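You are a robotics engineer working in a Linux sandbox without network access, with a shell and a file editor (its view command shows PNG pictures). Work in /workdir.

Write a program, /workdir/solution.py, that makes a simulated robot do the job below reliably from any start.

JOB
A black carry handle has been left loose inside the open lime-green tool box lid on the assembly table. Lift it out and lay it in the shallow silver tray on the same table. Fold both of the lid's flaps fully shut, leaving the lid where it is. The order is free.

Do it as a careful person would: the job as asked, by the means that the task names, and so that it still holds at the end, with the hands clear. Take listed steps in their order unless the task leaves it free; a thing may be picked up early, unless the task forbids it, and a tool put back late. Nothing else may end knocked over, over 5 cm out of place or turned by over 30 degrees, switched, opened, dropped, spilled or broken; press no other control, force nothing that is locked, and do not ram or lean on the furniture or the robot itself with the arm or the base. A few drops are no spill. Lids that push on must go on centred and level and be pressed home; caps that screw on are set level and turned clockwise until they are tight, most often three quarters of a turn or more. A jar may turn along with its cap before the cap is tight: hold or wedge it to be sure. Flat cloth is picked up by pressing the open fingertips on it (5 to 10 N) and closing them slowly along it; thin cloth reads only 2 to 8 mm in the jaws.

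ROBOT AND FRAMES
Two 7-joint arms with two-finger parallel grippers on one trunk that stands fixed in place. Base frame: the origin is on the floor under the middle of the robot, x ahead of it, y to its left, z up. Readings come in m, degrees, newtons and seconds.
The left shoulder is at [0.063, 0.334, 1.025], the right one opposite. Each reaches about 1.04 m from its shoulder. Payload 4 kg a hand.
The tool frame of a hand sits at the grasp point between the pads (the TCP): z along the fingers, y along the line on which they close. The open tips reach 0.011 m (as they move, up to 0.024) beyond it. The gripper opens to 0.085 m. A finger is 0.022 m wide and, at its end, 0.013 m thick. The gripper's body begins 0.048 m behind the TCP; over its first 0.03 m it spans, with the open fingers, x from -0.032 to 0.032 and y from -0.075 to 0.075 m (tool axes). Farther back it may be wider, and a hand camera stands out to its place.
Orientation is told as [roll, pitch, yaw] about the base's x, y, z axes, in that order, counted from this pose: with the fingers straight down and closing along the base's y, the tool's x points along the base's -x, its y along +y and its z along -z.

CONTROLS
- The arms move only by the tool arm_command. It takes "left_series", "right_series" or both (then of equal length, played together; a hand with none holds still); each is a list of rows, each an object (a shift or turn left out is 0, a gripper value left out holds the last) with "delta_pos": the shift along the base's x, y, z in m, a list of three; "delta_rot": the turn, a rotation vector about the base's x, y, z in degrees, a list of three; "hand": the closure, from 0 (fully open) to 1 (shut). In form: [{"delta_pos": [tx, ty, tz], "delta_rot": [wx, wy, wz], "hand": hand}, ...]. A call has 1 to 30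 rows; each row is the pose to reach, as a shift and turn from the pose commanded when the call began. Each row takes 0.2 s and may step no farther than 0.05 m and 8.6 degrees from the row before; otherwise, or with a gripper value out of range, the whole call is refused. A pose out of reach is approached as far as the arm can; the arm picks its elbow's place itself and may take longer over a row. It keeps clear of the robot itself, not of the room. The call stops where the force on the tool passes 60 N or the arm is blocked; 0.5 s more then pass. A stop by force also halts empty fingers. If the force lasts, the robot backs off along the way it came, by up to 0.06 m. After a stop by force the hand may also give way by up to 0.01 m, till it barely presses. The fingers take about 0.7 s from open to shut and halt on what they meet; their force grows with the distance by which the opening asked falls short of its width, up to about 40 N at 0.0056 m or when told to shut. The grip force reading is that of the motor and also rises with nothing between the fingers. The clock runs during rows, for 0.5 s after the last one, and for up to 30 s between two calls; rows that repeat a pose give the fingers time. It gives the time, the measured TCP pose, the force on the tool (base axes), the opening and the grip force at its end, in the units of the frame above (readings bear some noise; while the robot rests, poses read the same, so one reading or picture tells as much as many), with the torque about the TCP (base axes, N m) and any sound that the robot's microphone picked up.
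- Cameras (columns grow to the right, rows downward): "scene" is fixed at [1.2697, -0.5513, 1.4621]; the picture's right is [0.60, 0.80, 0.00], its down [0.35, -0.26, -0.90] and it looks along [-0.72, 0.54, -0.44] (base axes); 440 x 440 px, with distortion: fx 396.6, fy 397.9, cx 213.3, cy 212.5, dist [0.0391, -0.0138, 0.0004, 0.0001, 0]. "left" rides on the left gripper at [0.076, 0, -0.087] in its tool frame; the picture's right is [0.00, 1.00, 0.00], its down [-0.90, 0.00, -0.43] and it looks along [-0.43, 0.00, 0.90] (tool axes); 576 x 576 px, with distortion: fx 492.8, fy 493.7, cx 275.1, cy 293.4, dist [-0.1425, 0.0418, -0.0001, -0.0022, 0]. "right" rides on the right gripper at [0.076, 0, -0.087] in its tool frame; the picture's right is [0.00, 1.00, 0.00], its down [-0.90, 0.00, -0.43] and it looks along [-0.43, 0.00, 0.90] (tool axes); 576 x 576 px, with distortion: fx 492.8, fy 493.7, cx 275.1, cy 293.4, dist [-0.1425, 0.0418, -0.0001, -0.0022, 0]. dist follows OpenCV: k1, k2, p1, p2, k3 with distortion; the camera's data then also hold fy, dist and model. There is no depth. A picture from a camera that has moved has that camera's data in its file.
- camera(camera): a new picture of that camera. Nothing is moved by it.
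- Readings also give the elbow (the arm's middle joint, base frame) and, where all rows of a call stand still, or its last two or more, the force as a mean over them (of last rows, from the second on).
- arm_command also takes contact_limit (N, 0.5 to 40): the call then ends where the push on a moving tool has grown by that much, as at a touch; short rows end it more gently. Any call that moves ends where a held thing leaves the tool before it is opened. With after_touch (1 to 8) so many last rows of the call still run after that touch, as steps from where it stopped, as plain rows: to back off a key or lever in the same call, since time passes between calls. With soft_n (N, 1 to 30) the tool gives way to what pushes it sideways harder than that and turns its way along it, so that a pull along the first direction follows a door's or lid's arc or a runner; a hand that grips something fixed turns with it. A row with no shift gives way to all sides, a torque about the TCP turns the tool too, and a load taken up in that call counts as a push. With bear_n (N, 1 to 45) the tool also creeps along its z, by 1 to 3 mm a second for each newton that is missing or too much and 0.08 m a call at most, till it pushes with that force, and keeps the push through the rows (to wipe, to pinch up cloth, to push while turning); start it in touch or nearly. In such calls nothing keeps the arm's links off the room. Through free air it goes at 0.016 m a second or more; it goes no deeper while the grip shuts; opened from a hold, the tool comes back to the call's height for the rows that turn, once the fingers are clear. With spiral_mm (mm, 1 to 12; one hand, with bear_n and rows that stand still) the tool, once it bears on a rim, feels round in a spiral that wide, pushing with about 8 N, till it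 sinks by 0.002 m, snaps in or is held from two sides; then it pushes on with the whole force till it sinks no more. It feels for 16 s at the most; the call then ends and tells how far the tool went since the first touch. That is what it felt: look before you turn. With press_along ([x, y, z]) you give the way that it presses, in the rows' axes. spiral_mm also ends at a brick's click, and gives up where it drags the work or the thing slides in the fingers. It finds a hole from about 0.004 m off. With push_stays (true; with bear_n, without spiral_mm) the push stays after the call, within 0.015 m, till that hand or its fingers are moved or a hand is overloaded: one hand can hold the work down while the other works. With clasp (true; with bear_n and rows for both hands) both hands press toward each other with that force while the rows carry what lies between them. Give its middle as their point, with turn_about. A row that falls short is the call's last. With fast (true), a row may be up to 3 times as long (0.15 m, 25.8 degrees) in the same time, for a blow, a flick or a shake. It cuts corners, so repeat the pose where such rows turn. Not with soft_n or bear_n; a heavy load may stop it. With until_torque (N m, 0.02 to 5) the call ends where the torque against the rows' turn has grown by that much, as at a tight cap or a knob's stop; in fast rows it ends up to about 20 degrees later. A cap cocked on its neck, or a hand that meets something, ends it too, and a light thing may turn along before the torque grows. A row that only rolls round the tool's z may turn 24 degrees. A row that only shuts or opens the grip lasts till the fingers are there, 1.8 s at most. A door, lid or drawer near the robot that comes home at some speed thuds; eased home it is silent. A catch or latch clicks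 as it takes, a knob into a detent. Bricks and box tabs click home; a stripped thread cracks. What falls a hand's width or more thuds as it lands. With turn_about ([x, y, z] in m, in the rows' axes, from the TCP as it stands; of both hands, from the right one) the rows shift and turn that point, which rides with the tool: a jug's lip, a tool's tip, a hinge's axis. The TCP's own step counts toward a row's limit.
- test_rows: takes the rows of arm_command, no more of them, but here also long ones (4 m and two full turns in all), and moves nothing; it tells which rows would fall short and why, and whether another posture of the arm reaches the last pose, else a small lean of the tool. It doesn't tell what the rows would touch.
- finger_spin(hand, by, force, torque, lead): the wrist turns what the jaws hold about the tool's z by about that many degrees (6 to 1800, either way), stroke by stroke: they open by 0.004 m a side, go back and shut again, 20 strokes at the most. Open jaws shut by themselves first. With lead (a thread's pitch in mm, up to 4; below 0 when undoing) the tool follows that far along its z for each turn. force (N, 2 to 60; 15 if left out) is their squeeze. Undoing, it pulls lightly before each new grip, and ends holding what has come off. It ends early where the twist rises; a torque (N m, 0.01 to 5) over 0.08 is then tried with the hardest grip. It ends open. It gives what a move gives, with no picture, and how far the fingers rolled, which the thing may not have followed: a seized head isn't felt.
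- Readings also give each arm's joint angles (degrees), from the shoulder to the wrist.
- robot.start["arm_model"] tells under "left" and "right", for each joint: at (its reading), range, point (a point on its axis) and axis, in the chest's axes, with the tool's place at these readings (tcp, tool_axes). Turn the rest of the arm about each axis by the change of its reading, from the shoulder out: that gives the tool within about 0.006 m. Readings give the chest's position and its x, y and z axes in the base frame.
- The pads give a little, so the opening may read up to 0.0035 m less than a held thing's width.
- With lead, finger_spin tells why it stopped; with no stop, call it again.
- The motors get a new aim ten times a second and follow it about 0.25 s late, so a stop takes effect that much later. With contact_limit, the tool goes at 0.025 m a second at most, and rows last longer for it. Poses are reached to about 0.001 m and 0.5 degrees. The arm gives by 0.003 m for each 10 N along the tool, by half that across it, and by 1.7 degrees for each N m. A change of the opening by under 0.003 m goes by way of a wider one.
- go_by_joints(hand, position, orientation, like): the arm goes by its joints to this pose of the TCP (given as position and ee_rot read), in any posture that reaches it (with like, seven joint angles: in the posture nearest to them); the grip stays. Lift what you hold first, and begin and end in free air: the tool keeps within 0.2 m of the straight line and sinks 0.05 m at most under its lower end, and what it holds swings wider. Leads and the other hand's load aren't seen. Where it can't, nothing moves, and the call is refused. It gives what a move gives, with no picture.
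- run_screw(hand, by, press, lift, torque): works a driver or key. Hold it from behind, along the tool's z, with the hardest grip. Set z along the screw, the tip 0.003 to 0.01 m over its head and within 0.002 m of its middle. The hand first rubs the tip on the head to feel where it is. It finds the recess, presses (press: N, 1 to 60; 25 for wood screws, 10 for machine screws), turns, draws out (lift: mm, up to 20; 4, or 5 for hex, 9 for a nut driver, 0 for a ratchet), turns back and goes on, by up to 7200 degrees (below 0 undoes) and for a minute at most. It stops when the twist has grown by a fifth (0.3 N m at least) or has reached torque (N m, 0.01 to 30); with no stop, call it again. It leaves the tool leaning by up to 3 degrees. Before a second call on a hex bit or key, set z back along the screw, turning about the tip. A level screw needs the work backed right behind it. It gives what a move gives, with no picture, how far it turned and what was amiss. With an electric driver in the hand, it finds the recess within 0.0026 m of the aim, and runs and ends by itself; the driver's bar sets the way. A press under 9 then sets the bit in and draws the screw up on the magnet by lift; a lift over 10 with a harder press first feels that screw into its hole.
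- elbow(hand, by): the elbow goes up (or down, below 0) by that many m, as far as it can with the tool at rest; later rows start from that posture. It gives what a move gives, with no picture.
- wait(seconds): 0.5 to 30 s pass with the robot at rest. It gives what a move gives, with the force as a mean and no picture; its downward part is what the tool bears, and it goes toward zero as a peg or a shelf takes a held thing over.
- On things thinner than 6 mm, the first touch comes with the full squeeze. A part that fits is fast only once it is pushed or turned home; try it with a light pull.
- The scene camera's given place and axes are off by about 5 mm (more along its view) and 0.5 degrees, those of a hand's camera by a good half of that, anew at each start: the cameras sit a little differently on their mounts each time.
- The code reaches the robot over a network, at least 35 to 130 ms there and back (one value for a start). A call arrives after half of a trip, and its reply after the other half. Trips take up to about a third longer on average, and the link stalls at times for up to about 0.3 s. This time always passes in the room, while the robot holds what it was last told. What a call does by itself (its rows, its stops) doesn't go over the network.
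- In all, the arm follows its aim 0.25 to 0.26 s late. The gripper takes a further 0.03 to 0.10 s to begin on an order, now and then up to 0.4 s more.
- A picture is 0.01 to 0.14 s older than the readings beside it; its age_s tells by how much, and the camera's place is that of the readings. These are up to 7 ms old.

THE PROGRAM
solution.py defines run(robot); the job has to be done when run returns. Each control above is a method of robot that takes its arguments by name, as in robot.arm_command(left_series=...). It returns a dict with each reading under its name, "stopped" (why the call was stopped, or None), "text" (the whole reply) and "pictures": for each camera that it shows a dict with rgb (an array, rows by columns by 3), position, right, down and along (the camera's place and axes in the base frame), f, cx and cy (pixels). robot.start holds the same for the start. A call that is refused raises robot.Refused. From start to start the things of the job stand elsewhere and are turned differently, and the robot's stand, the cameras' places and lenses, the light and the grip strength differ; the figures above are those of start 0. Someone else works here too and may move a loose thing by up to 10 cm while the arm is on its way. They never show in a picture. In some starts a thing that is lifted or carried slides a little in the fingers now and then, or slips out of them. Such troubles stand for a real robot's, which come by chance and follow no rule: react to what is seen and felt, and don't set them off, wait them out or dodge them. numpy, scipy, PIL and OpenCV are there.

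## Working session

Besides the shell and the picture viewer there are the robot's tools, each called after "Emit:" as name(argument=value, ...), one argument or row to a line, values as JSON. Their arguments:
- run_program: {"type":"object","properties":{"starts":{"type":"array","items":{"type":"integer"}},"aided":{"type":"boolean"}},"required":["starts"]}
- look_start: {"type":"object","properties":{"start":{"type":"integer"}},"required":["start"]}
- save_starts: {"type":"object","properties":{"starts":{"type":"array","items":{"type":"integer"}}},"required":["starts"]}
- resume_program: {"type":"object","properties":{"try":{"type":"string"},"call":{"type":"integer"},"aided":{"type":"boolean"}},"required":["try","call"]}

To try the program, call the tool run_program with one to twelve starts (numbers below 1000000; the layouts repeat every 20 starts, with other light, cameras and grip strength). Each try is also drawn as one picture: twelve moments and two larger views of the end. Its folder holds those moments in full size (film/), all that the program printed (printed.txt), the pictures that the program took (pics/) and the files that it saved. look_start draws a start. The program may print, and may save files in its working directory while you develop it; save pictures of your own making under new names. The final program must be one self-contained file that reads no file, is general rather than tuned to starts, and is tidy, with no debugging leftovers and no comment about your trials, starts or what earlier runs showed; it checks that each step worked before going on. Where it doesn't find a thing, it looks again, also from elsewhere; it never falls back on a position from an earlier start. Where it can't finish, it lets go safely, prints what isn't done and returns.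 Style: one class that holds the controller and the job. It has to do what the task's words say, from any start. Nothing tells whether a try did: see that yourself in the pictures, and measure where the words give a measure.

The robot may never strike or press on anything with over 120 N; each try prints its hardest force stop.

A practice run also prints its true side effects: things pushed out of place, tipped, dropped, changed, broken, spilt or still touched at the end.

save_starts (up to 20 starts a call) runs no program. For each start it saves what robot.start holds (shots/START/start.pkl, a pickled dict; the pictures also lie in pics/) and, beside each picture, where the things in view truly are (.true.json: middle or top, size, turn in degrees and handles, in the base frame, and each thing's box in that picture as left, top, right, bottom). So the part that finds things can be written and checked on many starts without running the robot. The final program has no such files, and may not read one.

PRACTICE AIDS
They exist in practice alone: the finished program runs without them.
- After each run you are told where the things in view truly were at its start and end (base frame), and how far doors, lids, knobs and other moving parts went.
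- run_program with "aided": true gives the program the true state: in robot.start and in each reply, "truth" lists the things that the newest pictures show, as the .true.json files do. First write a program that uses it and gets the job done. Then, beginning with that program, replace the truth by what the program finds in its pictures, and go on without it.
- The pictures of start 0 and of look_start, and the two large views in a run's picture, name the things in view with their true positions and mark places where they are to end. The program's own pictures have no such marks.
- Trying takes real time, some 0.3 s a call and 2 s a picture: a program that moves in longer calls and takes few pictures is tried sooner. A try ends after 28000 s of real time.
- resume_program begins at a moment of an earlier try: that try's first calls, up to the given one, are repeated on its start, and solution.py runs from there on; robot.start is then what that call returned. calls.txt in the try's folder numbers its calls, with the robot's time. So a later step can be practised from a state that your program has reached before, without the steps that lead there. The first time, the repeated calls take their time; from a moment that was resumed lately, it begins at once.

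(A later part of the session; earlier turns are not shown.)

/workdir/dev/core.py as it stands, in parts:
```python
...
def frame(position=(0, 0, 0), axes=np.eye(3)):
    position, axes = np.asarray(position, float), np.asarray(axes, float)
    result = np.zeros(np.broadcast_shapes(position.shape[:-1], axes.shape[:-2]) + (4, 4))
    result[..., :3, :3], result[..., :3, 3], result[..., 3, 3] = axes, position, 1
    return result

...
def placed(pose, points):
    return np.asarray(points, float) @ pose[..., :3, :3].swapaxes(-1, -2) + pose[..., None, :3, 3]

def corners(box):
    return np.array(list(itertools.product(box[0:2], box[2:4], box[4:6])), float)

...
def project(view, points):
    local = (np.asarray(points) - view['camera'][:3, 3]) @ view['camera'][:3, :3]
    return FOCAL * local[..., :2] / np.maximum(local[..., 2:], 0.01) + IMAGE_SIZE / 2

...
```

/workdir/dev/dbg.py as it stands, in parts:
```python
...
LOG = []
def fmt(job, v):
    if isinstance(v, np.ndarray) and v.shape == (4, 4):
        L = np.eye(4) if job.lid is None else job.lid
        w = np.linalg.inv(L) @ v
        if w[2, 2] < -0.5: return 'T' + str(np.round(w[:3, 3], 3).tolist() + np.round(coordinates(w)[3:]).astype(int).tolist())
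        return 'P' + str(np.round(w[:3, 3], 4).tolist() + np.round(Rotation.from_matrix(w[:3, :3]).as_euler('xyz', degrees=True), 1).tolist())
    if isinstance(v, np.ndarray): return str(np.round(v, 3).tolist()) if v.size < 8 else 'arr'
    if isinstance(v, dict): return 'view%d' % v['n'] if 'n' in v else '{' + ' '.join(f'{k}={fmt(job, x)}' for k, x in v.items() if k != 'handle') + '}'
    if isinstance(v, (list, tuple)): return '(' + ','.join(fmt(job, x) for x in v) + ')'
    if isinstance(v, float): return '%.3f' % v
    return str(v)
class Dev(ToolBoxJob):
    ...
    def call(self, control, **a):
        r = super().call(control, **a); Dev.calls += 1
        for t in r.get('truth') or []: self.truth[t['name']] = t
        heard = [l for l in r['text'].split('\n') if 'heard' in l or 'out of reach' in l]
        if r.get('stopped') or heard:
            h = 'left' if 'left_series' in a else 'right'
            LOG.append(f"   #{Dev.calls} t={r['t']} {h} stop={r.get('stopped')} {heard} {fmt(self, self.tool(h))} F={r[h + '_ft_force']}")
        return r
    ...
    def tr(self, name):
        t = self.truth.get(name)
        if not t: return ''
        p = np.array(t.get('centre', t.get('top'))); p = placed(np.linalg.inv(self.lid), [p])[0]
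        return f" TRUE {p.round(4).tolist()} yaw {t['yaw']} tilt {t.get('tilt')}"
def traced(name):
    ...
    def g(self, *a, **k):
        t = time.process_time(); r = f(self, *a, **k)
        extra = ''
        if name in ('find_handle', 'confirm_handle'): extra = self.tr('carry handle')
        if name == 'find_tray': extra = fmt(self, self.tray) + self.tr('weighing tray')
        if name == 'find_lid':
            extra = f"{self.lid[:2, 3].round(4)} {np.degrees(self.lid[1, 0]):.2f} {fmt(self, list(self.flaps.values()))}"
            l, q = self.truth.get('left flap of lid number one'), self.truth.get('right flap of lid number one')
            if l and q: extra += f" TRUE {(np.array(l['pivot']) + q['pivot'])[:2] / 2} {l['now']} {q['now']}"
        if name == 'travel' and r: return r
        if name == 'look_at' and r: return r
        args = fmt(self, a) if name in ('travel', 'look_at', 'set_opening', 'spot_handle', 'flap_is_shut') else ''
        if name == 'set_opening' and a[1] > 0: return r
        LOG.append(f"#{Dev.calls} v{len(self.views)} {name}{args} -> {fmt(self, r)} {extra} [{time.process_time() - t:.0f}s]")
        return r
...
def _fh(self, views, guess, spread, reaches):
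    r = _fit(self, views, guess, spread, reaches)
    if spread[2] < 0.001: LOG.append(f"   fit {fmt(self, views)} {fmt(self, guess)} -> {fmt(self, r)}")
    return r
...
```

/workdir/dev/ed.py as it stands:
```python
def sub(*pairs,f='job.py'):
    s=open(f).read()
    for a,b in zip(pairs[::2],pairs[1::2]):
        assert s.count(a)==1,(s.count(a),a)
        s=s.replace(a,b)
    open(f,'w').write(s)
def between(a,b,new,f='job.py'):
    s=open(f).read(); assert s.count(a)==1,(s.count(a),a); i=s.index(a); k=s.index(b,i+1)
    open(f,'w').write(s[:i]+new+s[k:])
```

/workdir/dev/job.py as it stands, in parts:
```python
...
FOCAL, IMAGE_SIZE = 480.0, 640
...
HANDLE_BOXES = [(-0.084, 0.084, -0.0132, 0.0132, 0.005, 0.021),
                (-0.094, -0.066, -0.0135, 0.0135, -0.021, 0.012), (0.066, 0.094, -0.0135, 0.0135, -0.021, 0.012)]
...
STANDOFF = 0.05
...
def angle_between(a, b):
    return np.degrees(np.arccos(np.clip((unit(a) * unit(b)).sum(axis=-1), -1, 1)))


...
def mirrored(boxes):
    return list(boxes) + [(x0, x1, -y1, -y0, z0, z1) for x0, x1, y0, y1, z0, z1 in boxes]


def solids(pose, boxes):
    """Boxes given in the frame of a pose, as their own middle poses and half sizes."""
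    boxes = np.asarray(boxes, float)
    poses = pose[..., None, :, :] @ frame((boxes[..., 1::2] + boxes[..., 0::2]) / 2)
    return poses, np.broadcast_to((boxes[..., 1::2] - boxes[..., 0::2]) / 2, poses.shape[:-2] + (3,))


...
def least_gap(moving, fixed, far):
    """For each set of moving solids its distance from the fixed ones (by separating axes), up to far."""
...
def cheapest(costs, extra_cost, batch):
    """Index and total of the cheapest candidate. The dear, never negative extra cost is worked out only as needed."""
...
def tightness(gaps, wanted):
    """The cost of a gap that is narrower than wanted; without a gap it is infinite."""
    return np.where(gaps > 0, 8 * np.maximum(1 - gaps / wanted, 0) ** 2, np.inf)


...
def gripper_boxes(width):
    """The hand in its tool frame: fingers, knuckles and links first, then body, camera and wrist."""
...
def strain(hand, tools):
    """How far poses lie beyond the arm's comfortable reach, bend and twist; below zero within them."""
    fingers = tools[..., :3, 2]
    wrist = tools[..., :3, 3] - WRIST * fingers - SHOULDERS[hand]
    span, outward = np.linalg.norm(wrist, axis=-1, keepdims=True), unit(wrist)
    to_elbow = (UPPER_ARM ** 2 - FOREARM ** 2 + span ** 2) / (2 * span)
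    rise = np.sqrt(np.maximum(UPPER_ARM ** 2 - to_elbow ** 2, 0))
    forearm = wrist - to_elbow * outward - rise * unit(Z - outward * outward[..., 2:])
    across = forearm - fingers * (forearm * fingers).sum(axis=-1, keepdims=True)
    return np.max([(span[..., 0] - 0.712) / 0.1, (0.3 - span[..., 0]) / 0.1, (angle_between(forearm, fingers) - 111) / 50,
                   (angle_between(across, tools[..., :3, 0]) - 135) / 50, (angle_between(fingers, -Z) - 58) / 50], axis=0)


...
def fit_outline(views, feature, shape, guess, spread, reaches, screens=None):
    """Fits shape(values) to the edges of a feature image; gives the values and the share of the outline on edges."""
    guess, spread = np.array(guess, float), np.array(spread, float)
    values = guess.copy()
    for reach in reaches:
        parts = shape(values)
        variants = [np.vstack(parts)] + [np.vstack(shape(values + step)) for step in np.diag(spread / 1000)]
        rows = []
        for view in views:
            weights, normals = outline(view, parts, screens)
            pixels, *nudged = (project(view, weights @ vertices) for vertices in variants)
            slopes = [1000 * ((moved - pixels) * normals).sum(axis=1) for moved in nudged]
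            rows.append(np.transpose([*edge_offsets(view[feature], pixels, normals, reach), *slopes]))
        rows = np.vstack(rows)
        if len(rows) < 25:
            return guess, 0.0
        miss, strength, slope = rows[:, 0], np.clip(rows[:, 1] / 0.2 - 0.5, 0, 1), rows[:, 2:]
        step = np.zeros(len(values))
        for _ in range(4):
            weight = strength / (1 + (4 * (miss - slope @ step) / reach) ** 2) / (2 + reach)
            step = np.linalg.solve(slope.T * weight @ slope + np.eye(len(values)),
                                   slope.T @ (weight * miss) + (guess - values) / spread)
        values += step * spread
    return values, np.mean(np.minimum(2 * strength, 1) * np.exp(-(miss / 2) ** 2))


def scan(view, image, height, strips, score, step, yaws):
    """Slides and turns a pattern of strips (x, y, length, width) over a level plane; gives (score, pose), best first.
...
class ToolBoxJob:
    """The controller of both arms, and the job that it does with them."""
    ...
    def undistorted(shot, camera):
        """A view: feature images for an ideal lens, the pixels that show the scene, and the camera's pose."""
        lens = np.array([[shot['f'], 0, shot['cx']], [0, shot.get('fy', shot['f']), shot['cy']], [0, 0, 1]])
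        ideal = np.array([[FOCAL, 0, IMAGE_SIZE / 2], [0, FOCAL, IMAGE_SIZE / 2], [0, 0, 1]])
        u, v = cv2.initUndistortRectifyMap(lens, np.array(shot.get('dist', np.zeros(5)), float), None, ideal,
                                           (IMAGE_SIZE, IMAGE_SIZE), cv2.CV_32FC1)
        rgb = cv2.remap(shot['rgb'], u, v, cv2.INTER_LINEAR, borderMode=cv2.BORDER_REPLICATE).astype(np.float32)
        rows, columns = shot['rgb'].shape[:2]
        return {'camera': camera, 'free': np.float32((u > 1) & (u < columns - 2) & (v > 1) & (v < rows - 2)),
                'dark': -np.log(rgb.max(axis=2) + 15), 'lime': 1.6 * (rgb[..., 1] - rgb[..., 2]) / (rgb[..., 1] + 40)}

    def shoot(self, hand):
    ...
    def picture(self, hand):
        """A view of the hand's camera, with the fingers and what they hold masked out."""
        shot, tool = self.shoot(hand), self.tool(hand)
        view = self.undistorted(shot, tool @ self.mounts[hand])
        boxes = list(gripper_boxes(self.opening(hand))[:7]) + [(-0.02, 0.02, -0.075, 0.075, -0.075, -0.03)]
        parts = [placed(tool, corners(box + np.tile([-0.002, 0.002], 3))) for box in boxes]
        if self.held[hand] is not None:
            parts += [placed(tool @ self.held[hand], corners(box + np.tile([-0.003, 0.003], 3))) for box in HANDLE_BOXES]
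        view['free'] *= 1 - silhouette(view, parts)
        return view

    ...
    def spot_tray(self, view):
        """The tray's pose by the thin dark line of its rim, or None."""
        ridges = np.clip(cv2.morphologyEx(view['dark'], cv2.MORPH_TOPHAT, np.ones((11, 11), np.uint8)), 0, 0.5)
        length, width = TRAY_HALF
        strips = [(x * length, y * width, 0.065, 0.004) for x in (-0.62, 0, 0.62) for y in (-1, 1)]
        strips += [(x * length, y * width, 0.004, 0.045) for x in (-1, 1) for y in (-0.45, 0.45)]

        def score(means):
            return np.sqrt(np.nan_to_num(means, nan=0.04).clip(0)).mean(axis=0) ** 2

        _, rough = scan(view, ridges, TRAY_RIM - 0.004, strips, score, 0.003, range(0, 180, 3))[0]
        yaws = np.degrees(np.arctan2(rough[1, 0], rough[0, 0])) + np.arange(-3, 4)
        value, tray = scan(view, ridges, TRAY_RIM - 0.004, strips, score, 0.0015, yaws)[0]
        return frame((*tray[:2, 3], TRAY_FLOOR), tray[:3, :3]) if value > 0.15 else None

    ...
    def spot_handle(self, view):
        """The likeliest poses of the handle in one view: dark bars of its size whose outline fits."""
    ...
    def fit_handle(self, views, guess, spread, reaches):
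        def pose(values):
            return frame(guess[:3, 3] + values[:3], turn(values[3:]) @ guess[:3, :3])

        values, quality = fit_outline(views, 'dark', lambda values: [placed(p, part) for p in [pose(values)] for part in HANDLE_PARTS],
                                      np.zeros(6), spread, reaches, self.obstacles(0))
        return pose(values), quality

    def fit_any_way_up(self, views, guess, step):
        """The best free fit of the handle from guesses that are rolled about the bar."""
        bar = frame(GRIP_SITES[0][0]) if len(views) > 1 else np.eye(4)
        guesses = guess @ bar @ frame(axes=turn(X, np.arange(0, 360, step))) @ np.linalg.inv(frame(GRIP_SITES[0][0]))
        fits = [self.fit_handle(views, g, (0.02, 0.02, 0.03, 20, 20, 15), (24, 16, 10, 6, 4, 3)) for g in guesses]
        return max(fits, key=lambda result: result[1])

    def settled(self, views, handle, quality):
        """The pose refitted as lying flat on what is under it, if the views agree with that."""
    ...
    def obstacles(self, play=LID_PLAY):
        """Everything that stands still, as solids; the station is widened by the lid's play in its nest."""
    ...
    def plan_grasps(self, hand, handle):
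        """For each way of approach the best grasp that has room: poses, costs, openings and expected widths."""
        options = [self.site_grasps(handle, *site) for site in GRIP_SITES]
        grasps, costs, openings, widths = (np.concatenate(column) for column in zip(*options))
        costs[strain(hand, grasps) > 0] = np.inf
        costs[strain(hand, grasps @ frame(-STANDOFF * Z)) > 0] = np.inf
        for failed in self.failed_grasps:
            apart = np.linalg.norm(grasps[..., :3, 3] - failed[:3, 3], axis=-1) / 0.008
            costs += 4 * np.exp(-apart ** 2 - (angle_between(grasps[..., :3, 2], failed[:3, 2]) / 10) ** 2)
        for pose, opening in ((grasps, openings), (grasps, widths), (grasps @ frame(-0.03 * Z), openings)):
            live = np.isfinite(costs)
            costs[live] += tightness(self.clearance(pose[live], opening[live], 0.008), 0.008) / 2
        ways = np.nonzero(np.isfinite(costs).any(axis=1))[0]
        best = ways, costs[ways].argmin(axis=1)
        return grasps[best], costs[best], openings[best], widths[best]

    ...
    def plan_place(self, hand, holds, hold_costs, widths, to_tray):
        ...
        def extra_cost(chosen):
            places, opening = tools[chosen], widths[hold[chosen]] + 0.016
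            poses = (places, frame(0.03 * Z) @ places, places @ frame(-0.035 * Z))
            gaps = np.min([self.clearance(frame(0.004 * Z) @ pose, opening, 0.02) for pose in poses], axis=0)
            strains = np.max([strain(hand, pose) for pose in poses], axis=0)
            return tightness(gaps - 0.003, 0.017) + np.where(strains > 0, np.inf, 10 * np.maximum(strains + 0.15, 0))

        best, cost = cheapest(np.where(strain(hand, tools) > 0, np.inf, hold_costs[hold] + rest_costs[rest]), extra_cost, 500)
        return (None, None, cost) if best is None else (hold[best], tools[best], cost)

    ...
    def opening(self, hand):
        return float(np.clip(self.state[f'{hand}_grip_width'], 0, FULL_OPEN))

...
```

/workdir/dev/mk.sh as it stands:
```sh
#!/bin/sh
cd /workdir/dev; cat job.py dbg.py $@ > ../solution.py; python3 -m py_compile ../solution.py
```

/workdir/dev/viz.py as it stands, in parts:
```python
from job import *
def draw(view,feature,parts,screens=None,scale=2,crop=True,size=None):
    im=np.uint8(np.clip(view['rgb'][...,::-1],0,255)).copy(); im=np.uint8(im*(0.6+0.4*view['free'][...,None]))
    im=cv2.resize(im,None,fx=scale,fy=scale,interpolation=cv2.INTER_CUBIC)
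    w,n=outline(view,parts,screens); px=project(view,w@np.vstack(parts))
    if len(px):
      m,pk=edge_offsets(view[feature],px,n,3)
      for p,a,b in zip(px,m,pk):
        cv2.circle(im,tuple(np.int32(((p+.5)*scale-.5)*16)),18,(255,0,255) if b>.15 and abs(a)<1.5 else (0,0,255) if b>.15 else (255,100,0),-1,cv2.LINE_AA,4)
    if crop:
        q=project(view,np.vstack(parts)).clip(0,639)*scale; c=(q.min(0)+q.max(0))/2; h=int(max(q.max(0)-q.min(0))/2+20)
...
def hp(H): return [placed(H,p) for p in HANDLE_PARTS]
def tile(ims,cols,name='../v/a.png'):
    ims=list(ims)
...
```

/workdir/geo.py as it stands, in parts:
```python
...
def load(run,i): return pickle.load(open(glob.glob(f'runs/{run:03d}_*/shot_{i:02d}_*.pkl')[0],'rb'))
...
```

Emit:
run_program(
  starts=[1],
  aided=true,
)

```text
start 1: the program ran to its end; ended at 284 s after 113 calls; force stops 0; side effects: none; picture: runs/015_start1/film.png
truly, at the start (base frame, m): carry handle middle [0.632, -0.205, 0.97], turned -90.0 degrees; weighing tray top [0.474, 0.46, 0.854], turned 24.0 degrees; left flap of lid number one middle [0.695, -0.155, 1.03], turned to 91.0 degrees (shut 0.0, open 98.0); right flap of lid number one middle [0.695, -0.403, 1.03], turned to 88.0 degrees (shut 0.0, open 98.0); left closing rod middle [0.548, -0.118, 0.981], turned to -0.0 degrees (shut 0.0, open 80.0); right closing rod middle [0.548, -0.443, 0.981], turned to -0.0 degrees (shut 0.0, open 80.0); tool box lid number one middle [0.694, -0.279, 0.967], turned -90.0 degrees; right press ram middle [0.678, 0.214, 0.948], slid to 0.0 (shut 0.0, open 0.05)
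truly, at the end (base frame, m): carry handle middle [0.477, 0.455, 0.875], turned -66.0 degrees; weighing tray top [0.474, 0.46, 0.854], turned 24.0 degrees; left flap of lid number one middle [0.695, -0.203, 0.986], turned to -0.0 degrees (shut 0.0, open 98.0); right flap of lid number one middle [0.696, -0.362, 0.986], turned to -0.0 degrees (shut 0.0, open 98.0); right closing rod middle [0.548, -0.443, 0.981], turned to -0.0 degrees (shut 0.0, open 80.0); left closing rod middle [0.548, -0.118, 0.981], turned to -0.0 degrees (shut 0.0, open 80.0); tool box lid number one middle [0.694, -0.282, 0.967], turned -90.0 degrees; weighing tray middle [0.474, 0.46, 0.858], turned 24.0 degrees; right press ram middle [0.678, 0.214, 0.948], slid to 0.0 (shut 0.0, open 0.05)
truly, parts that move: left flap of lid number one turns from 0 (shut) to 98 (open) degrees: 91 at the start, -0 to 91 on the way, -0 at the end; right flap of lid number one turns from 0 (shut) to 98 (open) degrees: 88 at the start, -0 to 90 on the way, -0 at the end; left closing rod turns from 0 (shut) to 80 (open) degrees: -0 at the start, -0 to -0 on the way, -0 at the end; right closing rod turns from 0 (shut) to 80 (open) degrees: -0 at the start, -0 to -0 on the way, -0 at the end; right press ram slides from 0 (shut) to 50 (open) mm: 0 at the start, 0 to 0 on the way, 0 at the end; left press ram slides from 0 (shut) to 50 (open) mm: 0 at the start, 0 to 0 on the way, 0 at the end
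Done.
```

```bash
cd /workdir; cat runs/015_start1/log.txt
```

```text
#11 v3 find_lid -> None [ 0.6944 -0.2802] -0.02 (91.372,87.269) TRUE [ 0.694 -0.28 ] 91.0 88.0 [1s]
#16 v5 find_tray -> None P[-0.2201, 0.741, 0.854, 0.0, 0.0, 24.0] TRUE [-0.2206, 0.7402, 0.858] yaw 24.0 tilt 0 [3s]
#19 v6 spot_handle(view5) -> (P[-0.0627, 0.0743, 0.9692, -5.3, 0.4, -0.0],T[-0.111, 0.075, 1.0, 180, -4, 1])  [2s]
   fit (view5,view6) P[-0.0629, 0.0741, 0.97, 0.0, 0.0, 0.0] -> (P[-0.0626, 0.0752, 0.9701, -0.0, -0.0, 0.0],0.777)
#21 v7 find_handle -> P[-0.0626, 0.0752, 0.9701, -0.0, -0.0, 0.0]  TRUE [-0.0624, 0.0752, 0.97] yaw -90.0 tilt 0 [4s]
#21 v7 plan_transfer -> {hand=right grasp=T[-0.063, 0.071, 0.997, 0, 0, 20] opening=0.041 width=0.029 place=T[-0.16, 0.305, 0.898, 0, 0, 20] to_tray=False cost=17.483}  [3s]
   fit (view7) P[-0.0626, 0.0752, 0.9701, -0.0, -0.0, 0.0] -> (P[-0.0624, 0.0751, 0.9701, -0.0, -0.0, -0.1],0.601)
#24 v8 confirm_handle -> P[-0.0624, 0.0751, 0.9701, -0.0, -0.0, -0.1]  TRUE [-0.0624, 0.0752, 0.97] yaw -90.0 tilt 0 [0s]
   fit (view8) P[-0.0624, 0.0751, 0.9701, -0.0, -0.0, -0.1] -> (P[-0.0633, 0.0748, 0.9703, -0.1, -0.1, -0.0],0.446)
#27 v9 confirm_handle -> P[-0.0633, 0.0748, 0.9703, -0.1, -0.1, -0.0]  TRUE [-0.0624, 0.0752, 0.97] yaw -90.0 tilt 0 [0s]
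#28 v9 set_opening(right,0) -> 0.029  [0s]
#28 v9 pick -> True  [2s]
   #32 t=71.8 right stop=stopped in row 5 (right hand): the force on the tool changed by as much as was asked; the commanded pose now lies on the row's line, as far along as the tool got [] T[-0.16, 0.304, 0.898, 0, 0, 20] F=[-0.1, 0.3, 1.4]
#34 v9 deliver -> [0.534, 0.017, 0.87]  [4s]
#37 v10 spot_handle(view9) -> (T[-0.217, 0.309, 0.9, 0, -4, 3],P[-0.1598, 0.3086, 0.8712, -2.5, -1.4, -0.1])  [2s]
#39 v11 find_handle -> P[-0.2255, 0.3096, 0.8666, 0.7, -21.9, -1.3]  TRUE [-0.1595, 0.3092, 0.871] yaw -90.0 tilt 0 [5s]
#39 v11 plan_transfer -> {hand=left grasp=T[-0.233, 0.307, 0.891, -177, -14, 12] opening=0.040 width=0.028 place=T[-0.223, 0.742, 0.9, 24, -12, -7] to_tray=True cost=1.062}  [7s]
   fit (view11) P[-0.2255, 0.3096, 0.8666, 0.7, -21.9, -1.3] -> (P[-0.2255, 0.31, 0.8666, 0.7, -21.9, -1.3],0.003)
#43 v12 confirm_handle -> None  TRUE [-0.2095, 0.2562, 0.871] yaw -91.0 tilt 0 [0s]
#43 v12 pick -> False  [2s]
#48 v13 spot_handle(view12) -> (P[-0.2086, 0.2555, 0.8673, 0.5, -0.3, -1.1],T[-0.292, 0.263, 0.905, 177, 2, -11])  [2s]
   fit (view12,view13) P[-0.2088, 0.2559, 0.871, 0.0, 0.0, -1.2] -> (P[-0.2087, 0.256, 0.871, -0.0, -0.0, -1.2],0.833)
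#50 v14 find_handle -> P[-0.2087, 0.256, 0.871, -0.0, -0.0, -1.2]  TRUE [-0.2095, 0.2562, 0.871] yaw -91.0 tilt 0 [5s]
#50 v14 plan_transfer -> {hand=left grasp=T[-0.209, 0.258, 0.896, -1, 0, -8] opening=0.052 width=0.028 place=T[-0.221, 0.742, 0.9, 24, -3, -7] to_tray=True cost=0.227}  [7s]
   fit (view14) P[-0.2087, 0.256, 0.871, -0.0, -0.0, -1.2] -> (P[-0.209, 0.2555, 0.8711, 0.0, -0.0, -1.1],0.608)
#53 v15 confirm_handle -> P[-0.209, 0.2555, 0.8711, 0.0, -0.0, -1.1]  TRUE [-0.2095, 0.2562, 0.871] yaw -91.0 tilt 0 [0s]
   fit (view15) P[-0.209, 0.2555, 0.8711, 0.0, -0.0, -1.1] -> (P[-0.2101, 0.256, 0.8714, 0.0, -0.2, -1.3],0.579)
#56 v16 confirm_handle -> P[-0.2101, 0.256, 0.8714, 0.0, -0.2, -1.3]  TRUE [-0.2095, 0.2562, 0.871] yaw -91.0 tilt 0 [0s]
#57 v16 set_opening(left,0) -> 0.025  [0s]
#57 v16 pick -> True  [2s]
#66 v19 find_tray -> None P[-0.22, 0.7405, 0.854, 0.0, 0.0, 24.0] TRUE [-0.2206, 0.7402, 0.858] yaw 24.0 tilt 0 [9s]
   #68 t=184.9 left stop=stopped in row 5 (left hand): the force on the tool changed by as much as was asked; the commanded pose now lies on the row's line, as far along as the tool got [] T[-0.221, 0.741, 0.902, 24, -3, -7] F=[-0.3, 1.1, 0.1]
#70 v19 deliver -> [0.472, 0.465, 0.874]  [11s]
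#73 v20 spot_handle(view19) -> (P[-0.2126, 0.737, 0.8721, -1.4, 8.5, 24.1],T[-0.271, 0.712, 0.905, 24, -5, 0])  [2s]
   fit (view19,view20) P[-0.2173, 0.7358, 0.875, 0.0, 0.0, 24.3] -> (P[-0.2173, 0.7353, 0.875, -0.0, 0.0, 24.3],0.846)
#75 v21 find_handle -> P[-0.2173, 0.7353, 0.875, -0.0, 0.0, 24.3]  TRUE [-0.2176, 0.7352, 0.875] yaw -66.0 tilt 0 [4s]
#77 v22 find_tray -> None P[-0.2194, 0.7389, 0.854, 0.0, 0.0, 24.0] TRUE [-0.2206, 0.7402, 0.858] yaw 24.0 tilt 0 [2s]
#83 v24 find_lid -> None [ 0.6943 -0.2808] -0.05 (91.621,87.043) TRUE [ 0.694 -0.28 ] 91.0 88.0 [1s]
#91 v24 set_opening(right,0) -> 0.000  [0s]
   #94 t=240.7 right stop=stopped in row 20 (right hand): the force on the tool changed by as much as was asked; the commanded pose now lies on the row's line, as far along as the tool got [] T[-0.034, 0.053, 1.015, 0, -10, 0] F=[0.5, -0.2, 0.6]
#95 v24 flap_is_shut(1) -> True  [2s]
#100 v26 find_lid -> None [ 0.6943 -0.2793] 0.08 (-2.137,92.026) TRUE [ 0.6935 -0.282 ] -0.0 90.0 [1s]
   #105 t=265.3 right stop=stopped in row 10 (right hand): the force on the tool changed by as much as was asked; the commanded pose now lies on the row's line, as far along as the tool got ['heard: thud'] T[-0.005, -0.033, 1.017, 0, -12, -42] F=[0.0, 0.1, 2.3]
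#108 v26 set_opening(right,0) -> 0.000  [0s]
   #110 t=277.8 right stop=stopped in row 19 (right hand): the force on the tool changed by as much as was asked; the commanded pose now lies on the row's line, as far along as the tool got [] T[-0.034, -0.053, 1.015, 0, -10, 0] F=[0.3, -0.4, 1.0]
#111 v26 flap_is_shut(-1) -> True  [1s]
end t=283.6 calls=113 undone=[] cpu=70
```

View /workdir/runs/015_start1/film.png

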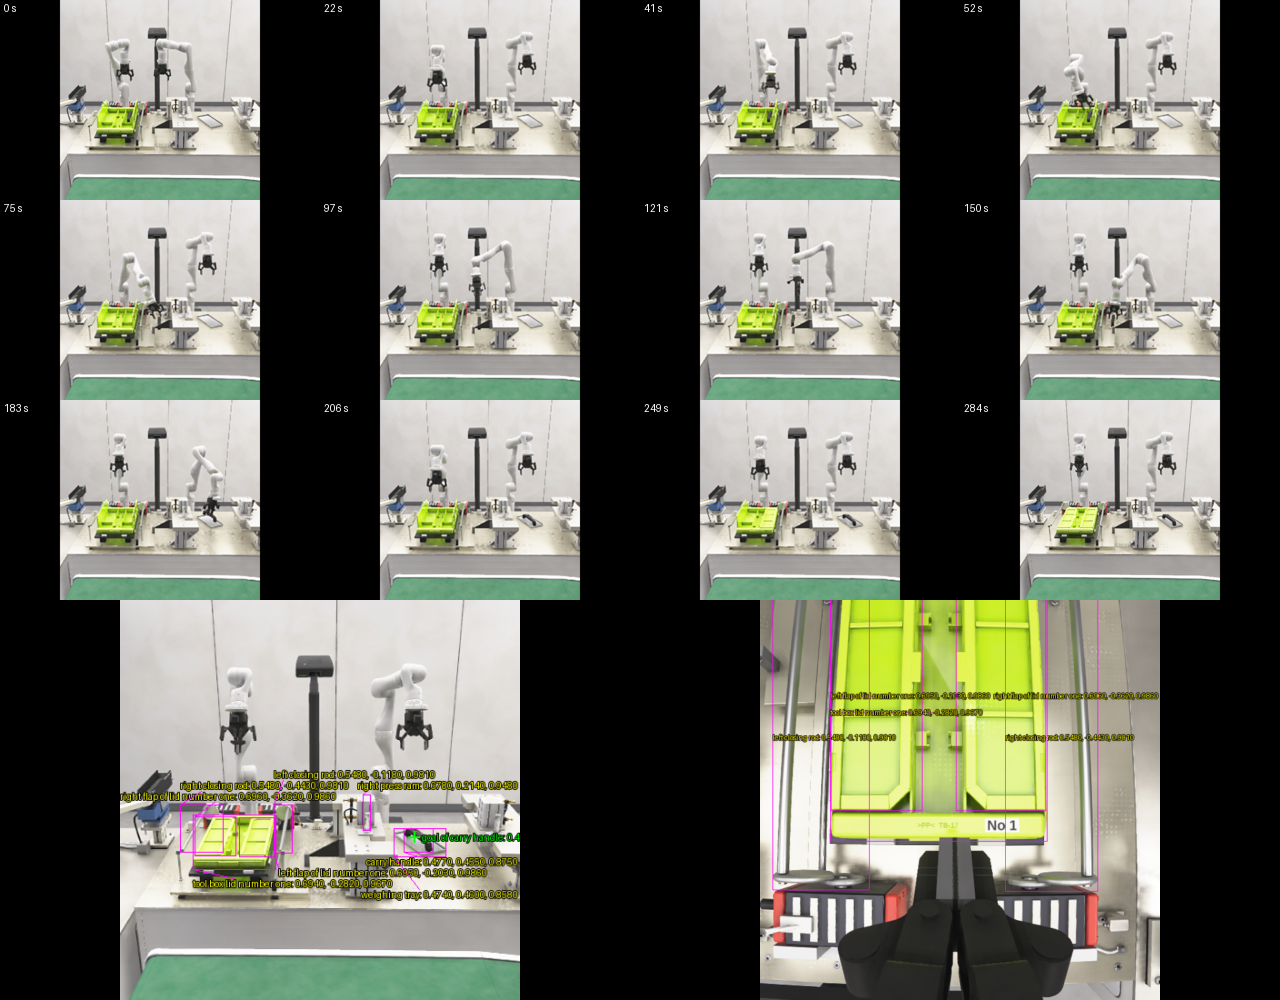

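```bash
cd /workdir/dev && cat >> viz.py <<'E'
import pickle,glob
class _R: start=pickle.load(open('../shots/0/start.pkl','rb'))
_c={}
def views(run,s='*'):
    f=glob.glob(f'../runs/{run:03d}_start{s}/views.pkl')[0]
    if f not in _c: _c[f]=pickle.load(open(f,'rb'))
    return _c[f]
def mkview(d):
    v=ToolBoxJob.undistorted(d['shot'],d['camera']); sh=d['shot']
    lens=np.array([[sh['f'],0,sh['cx']],[0,sh['fy'],sh['cy']],[0,0,1]]); ideal=np.array([[FOCAL,0,320],[0,FOCAL,320],[0,0,1.]])
    u,w=cv2.initUndistortRectifyMap(lens,np.array(sh['dist'],float),None,ideal,(640,640),cv2.CV_32FC1)
    v['rgb']=cv2.remap(sh['rgb'],u,w,cv2.INTER_LINEAR).astype(np.float32)
    v['free']=np.unpackbits(d['free']).reshape(640,640).astype(np.float32); v['truth']=d['truth']; v['d']=d
    return v
def V(run,n,s='*'): return mkview(views(run,s)[n])
def J(v):
    j=ToolBoxJob(_R); d=v['d']; j.lid,j.tray,j.flaps=d['lid'],d['tray'],dict(d['flaps']); return j
def eu(j,h): 
    h=np.linalg.inv(j.lid)@h
    return h[:3,3].round(4).tolist()+Rotation.from_matrix(h[:3,:3]).as_euler('xyz',degrees=True).round(1).tolist()
def wire(im,v,sol,col=(0,255,255)):
    for P,h in zip(*sol):
        c=placed(P,corners(np.ravel(np.c_[-h,h])))
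        for a,b in itertools.combinations(range(8),2):
            if bin(a^b).count('1')==1:
                pts=np.linspace(c[a],c[b],12); loc=(pts-v['camera'][:3,3])@v['camera'][:3,2]; q=project(v,pts[loc>0.05])
                if len(q)>1: cv2.polylines(im,[np.int32(q*16)],False,col,1,cv2.LINE_AA,4)
    return im
E
cat > t7.py <<'E'
from viz import *
ims=[]
for n,P in ((9,[-0.2255,0.3096,0.8666,0.7,-21.9,-1.3]),(10,[-0.2255,0.3096,0.8666,0.7,-21.9,-1.3]),(14,[-0.209,0.2555,0.8711,0,0,-1.1]),(8,[-0.0633,0.0748,0.9703,0,0,0]),(17,None),(3,None)):
    v=V(15,n); j=J(v)
    H=j.lid@frame(P[:3],Rotation.from_euler('xyz',P[3:],degrees=True).as_matrix()) if P else frame([9,9,0])
    im=draw(v,'dark',hp(H),j.obstacles(0),1,False)
    if n in (9,3): wire(im,v,j.obstacles(0))
    ims.append(im[20:620,30:630])
tile(ims,3)
E
python3 t7.py
```

```text
(no output)
```

View /workdir/v/a.png

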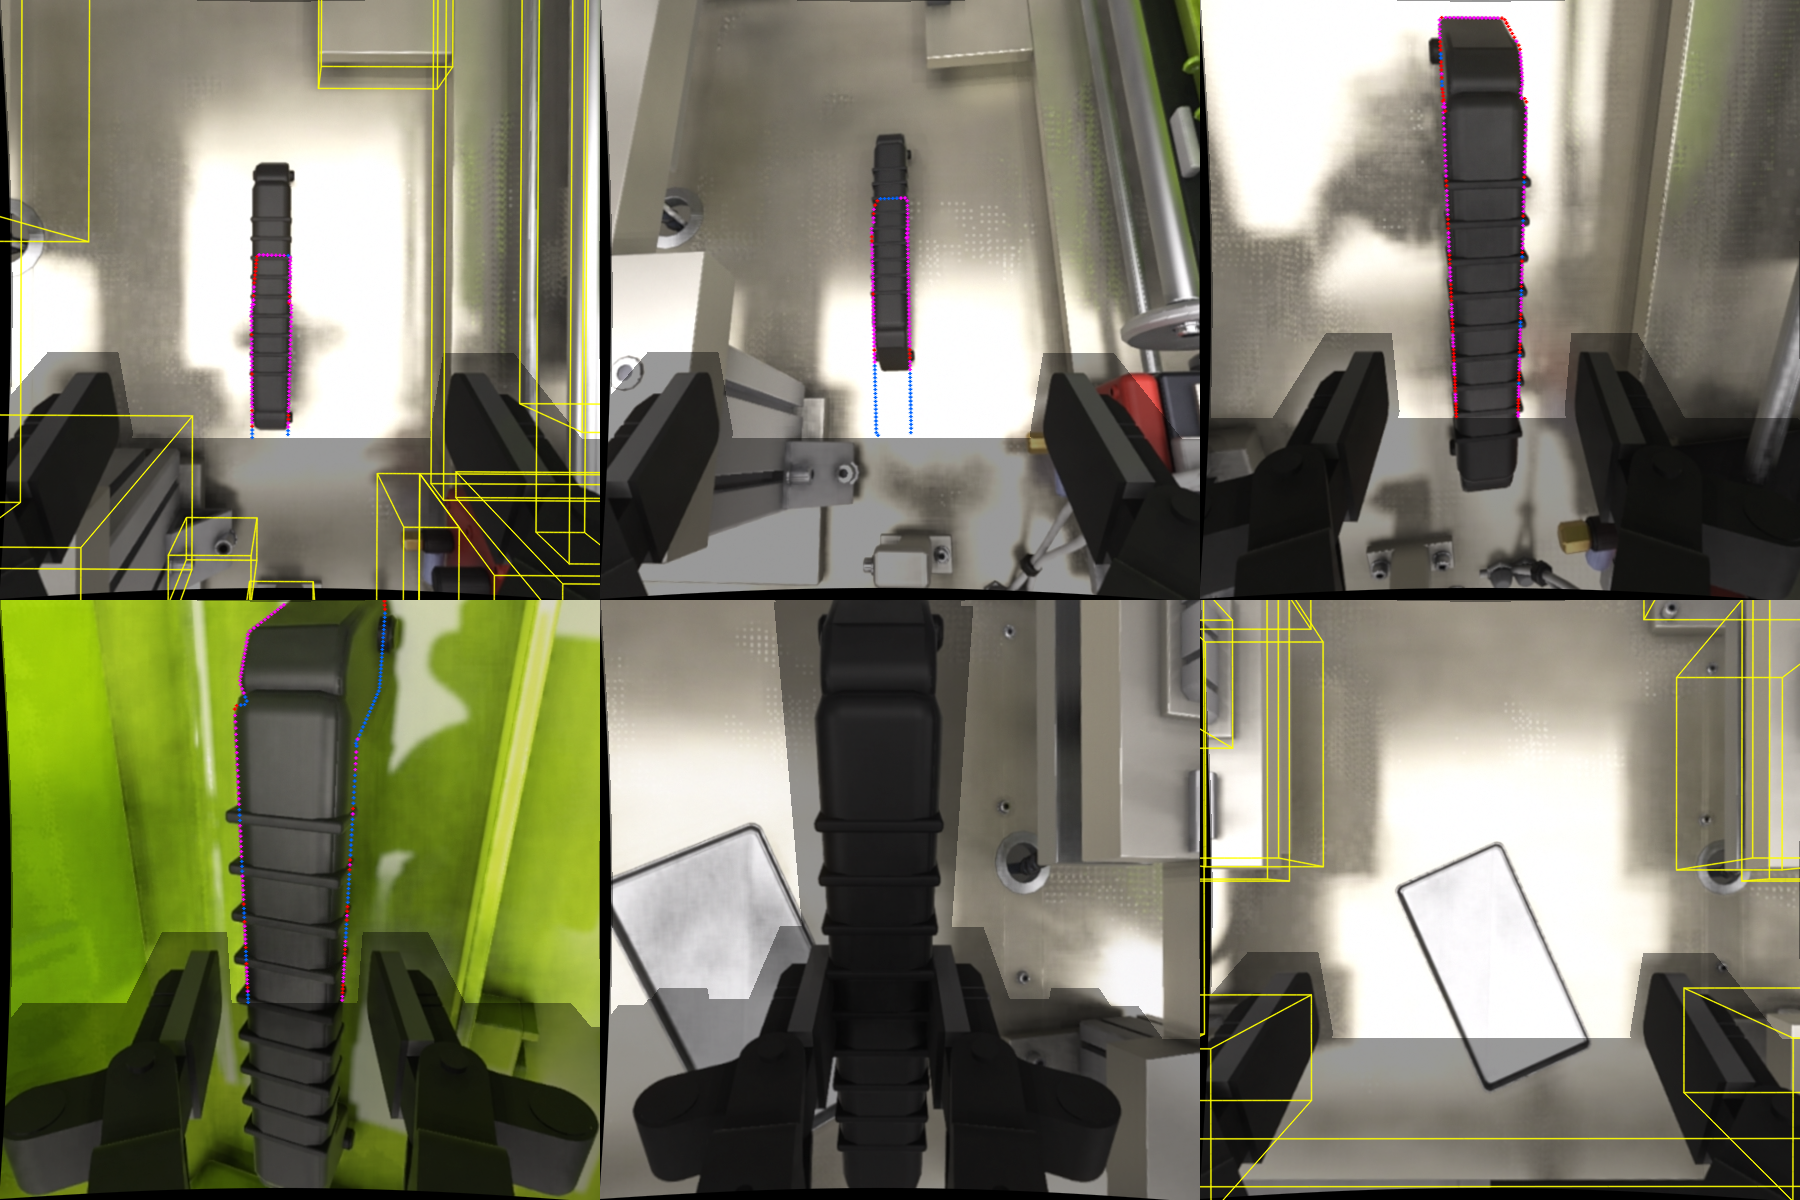

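```bash
cd /workdir/dev && python3 - <<'E'
from ed import *
sub('''        return {'camera': camera, 'free': np.float32((u > 1) & (u < columns - 2) & (v > 1) & (v < rows - 2)),
                'dark': -np.log(rgb.max(axis=2) + 15), 'lime': 1.6 * (rgb[..., 1] - rgb[..., 2]) / (rgb[..., 1] + 40)}
''','''        green = np.maximum(rgb[..., 1] - rgb[..., 2], 0)
        dark = -np.log(rgb.max(axis=2) + 0.7 * green + 15)
        return {'camera': camera, 'free': np.float32((u > 1) & (u < columns - 2) & (v > 1) & (v < rows - 2)),
                'dark': cv2.morphologyEx(dark, cv2.MORPH_OPEN, cv2.getStructuringElement(cv2.MORPH_ELLIPSE, (7, 7))),
                'lines': np.minimum(cv2.morphologyEx(dark, cv2.MORPH_TOPHAT, np.ones((11, 11), np.uint8)), 0.5),
                'lime': 1.6 * green / (rgb[..., 1] + 40)}
''',
'''        ridges = np.clip(cv2.morphologyEx(view['dark'], cv2.MORPH_TOPHAT, np.ones((11, 11), np.uint8)), 0, 0.5)
''','',
"_, rough = scan(view, ridges,","_, rough = scan(view, view['lines'],",
"value, tray = scan(view, ridges,","value, tray = scan(view, view['lines'],",
'''        boxes = list(gripper_boxes(self.opening(hand))[:7]) + [(-0.02, 0.02, -0.075, 0.075, -0.075, -0.03)]
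''','''        half = self.opening(hand) / 2
        links = [(-0.02, 0.02, half, half + 0.03, -0.05, -0.022), (-0.02, 0.02, 0.04, 0.075, -0.07, -0.035)]
        boxes = list(gripper_boxes(2 * half)[:6]) + mirrored(links)
''',
'''    return values, np.mean(np.minimum(2 * strength, 1) * np.exp(-(miss / 2) ** 2))
''','''    on_edge = np.minimum(2 * strength, 1) * np.exp(-(miss / 2) ** 2)
    leverage = (slope @ np.linalg.inv(slope.T @ slope + 10 * np.eye(len(values))) * slope).sum(axis=1)
    return values, np.average(on_edge, weights=leverage + 0.5 * leverage.mean())
''',
'''        return max(fits, key=lambda result: result[1])

    def settled''','''        handles = np.array([handle for handle, _ in fits])
        afloat = least_gap(solids(handles, HANDLE_BOXES), self.obstacles(0), 0.05)
        qualities = [quality for _, quality in fits] * (0.7 + 0.3 * np.exp(-(afloat * len(views) / 0.02) ** 2))
        return handles[np.argmax(qualities)], qualities.max()

    def settled''',
'''        costs[strain(hand, grasps) > 0] = np.inf
        costs[strain(hand, grasps @ frame(-STANDOFF * Z)) > 0] = np.inf
''','''        costs += strain_cost(hand, grasps) + strain_cost(hand, grasps @ frame(-STANDOFF * Z))
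''',
'''            strains = np.max([strain(hand, pose) for pose in poses], axis=0)
            return tightness(gaps - 0.003, 0.017) + np.where(strains > 0, np.inf, 10 * np.maximum(strains + 0.15, 0))

        best, cost = cheapest(np.where(strain(hand, tools) > 0, np.inf, hold_costs[hold] + rest_costs[rest]), extra_cost, 500)
''','''            return tightness(gaps - 0.003, 0.017) + np.max([strain_cost(hand, pose) for pose in poses[1:]], axis=0)

        best, cost = cheapest(hold_costs[hold] + rest_costs[rest] + strain_cost(hand, tools), extra_cost, 500)
''',
'''(angle_between(across, tools[..., :3, 0]) - 135) / 50, (angle_between(fingers, -Z) - 58) / 50], axis=0)
''','''(angle_between(across, tools[..., :3, 0]) - 135) / 50, (angle_between(fingers, -Z) - 58) / 50,
                   (angle_between(tools[..., :3, 0] * (1, 1, 0), X) - 150) / 50], axis=0)


def strain_cost(hand, tools):
    strains = strain(hand, tools)
    return np.where(strains > 0, np.inf, 5 * np.maximum(strains + 0.15, 0))
''')
# harness: one letter for tools only when asked
sub("if w[2, 2] < -0.5: return","if w[2, 2] < -0.5 and tool: return","def fmt(job, v):","def fmt(job, v, tool=True):",
"return '(' + ','.join(fmt(job, x) for x in v) + ')'","return '(' + ','.join(fmt(job, x, tool) for x in v) + ')'",
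"""{name}{args} -> {fmt(self, r)}""","""{name}{args} -> {fmt(self, r, 'handle' not in name)}""",
"""stop={r.get('stopped')} {heard}""","""stop={str(r.get('stopped')).split('): ')[-1][:22]} {heard}""",
"""    if spread[2] < 0.001: LOG.append(f"   fit {fmt(self, views)} {fmt(self, guess)} -> {fmt(self, r)}")""","""    self.q = r[1]""",
"""extra = self.tr('carry handle')""","""extra = f'q={self.q:.2f}' + self.tr('carry handle')""",f='dbg.py')
E
./mk.sh; cat > t8.py <<'E'
from viz import *
for a,b in ((5,6),(9,10),(12,13),(19,20)):
    v,w=V(15,a),V(15,b); j=J(v)
    for x in (v,w): x['free'][470:630,200:440]=1
    hs=j.spot_handle(v); print([eu(j,h) for h in hs]); h,q=j.fit_any_way_up([v,w],hs[0],45); print('  ',eu(j,h),q,eu(j,j.settled([v,w],h,q)))
for n,P in ((7,[-0.0626,0.0752,0.9701,0,0,0]),(8,[-0.0626,0.0752,0.9701,0,0,0]),(14,[-0.209,0.2555,0.8711,0,0,-1.1]),(15,[-0.209,0.2555,0.8711,0,0,-1.1])):
    v=V(15,n); j=J(v); H=j.lid@frame(P[:3],Rotation.from_euler('xyz',P[3:],degrees=True).as_matrix())
    h,q=j.fit_handle([v],H,(0.003, 0.003, 0.0003, 0.2, 0.2, 1.5), (24, 16, 10, 6, 4)); print(eu(j,h),q)
E
python3 t8.py
```

```text
[[-0.069, 0.0754, 0.981, 0.8, -2.4, -0.1]]
   [-0.0632, 0.0768, 0.9708, 6.7, -0.4, 0.0] 0.7515586812283875 [-0.063, 0.0752, 0.9701, 0.0, -0.0, 0.0]
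[[-0.1616, 0.3084, 0.8788, -1.7, -0.8, -0.0]]
   [-0.1592, 0.3085, 0.8713, -3.9, -0.8, -0.2] 0.7464503335730946 [-0.1586, 0.3093, 0.8711, -0.3, -0.0, -0.0]
[[-0.2084, 0.2559, 0.8685, 1.4, 0.1, -1.2], [-0.4419, 0.2749, 0.8762, 27.6, -6.5, 86.2]]
   [-0.2089, 0.2562, 0.8711, 0.6, -0.7, -1.1] 0.7986615846513705 [-0.2086, 0.2561, 0.871, 0.1, -0.0, -1.1]
[[-0.2176, 0.7367, 0.8746, 6.6, 0.2, 24.3], [-0.2345, 0.7275, 0.8897, -2.2, -5.3, 24.4]]
   [-0.2182, 0.7362, 0.8763, 5.5, 0.2, 24.3] 0.7382636814183148 [-0.2173, 0.7353, 0.875, 0.1, -0.0, 24.3]
[-0.0623, 0.0751, 0.9702, -0.0, -0.0, -0.1] 0.6366020815537117
[-0.0633, 0.0748, 0.9702, -0.0, -0.0, 0.0] 0.4649705394305614
[-0.209, 0.2555, 0.8712, 0.0, -0.0, -1.0] 0.6115415864774413
[-0.2101, 0.2559, 0.8715, -0.0, -0.2, -1.2] 0.5686387187389647
```

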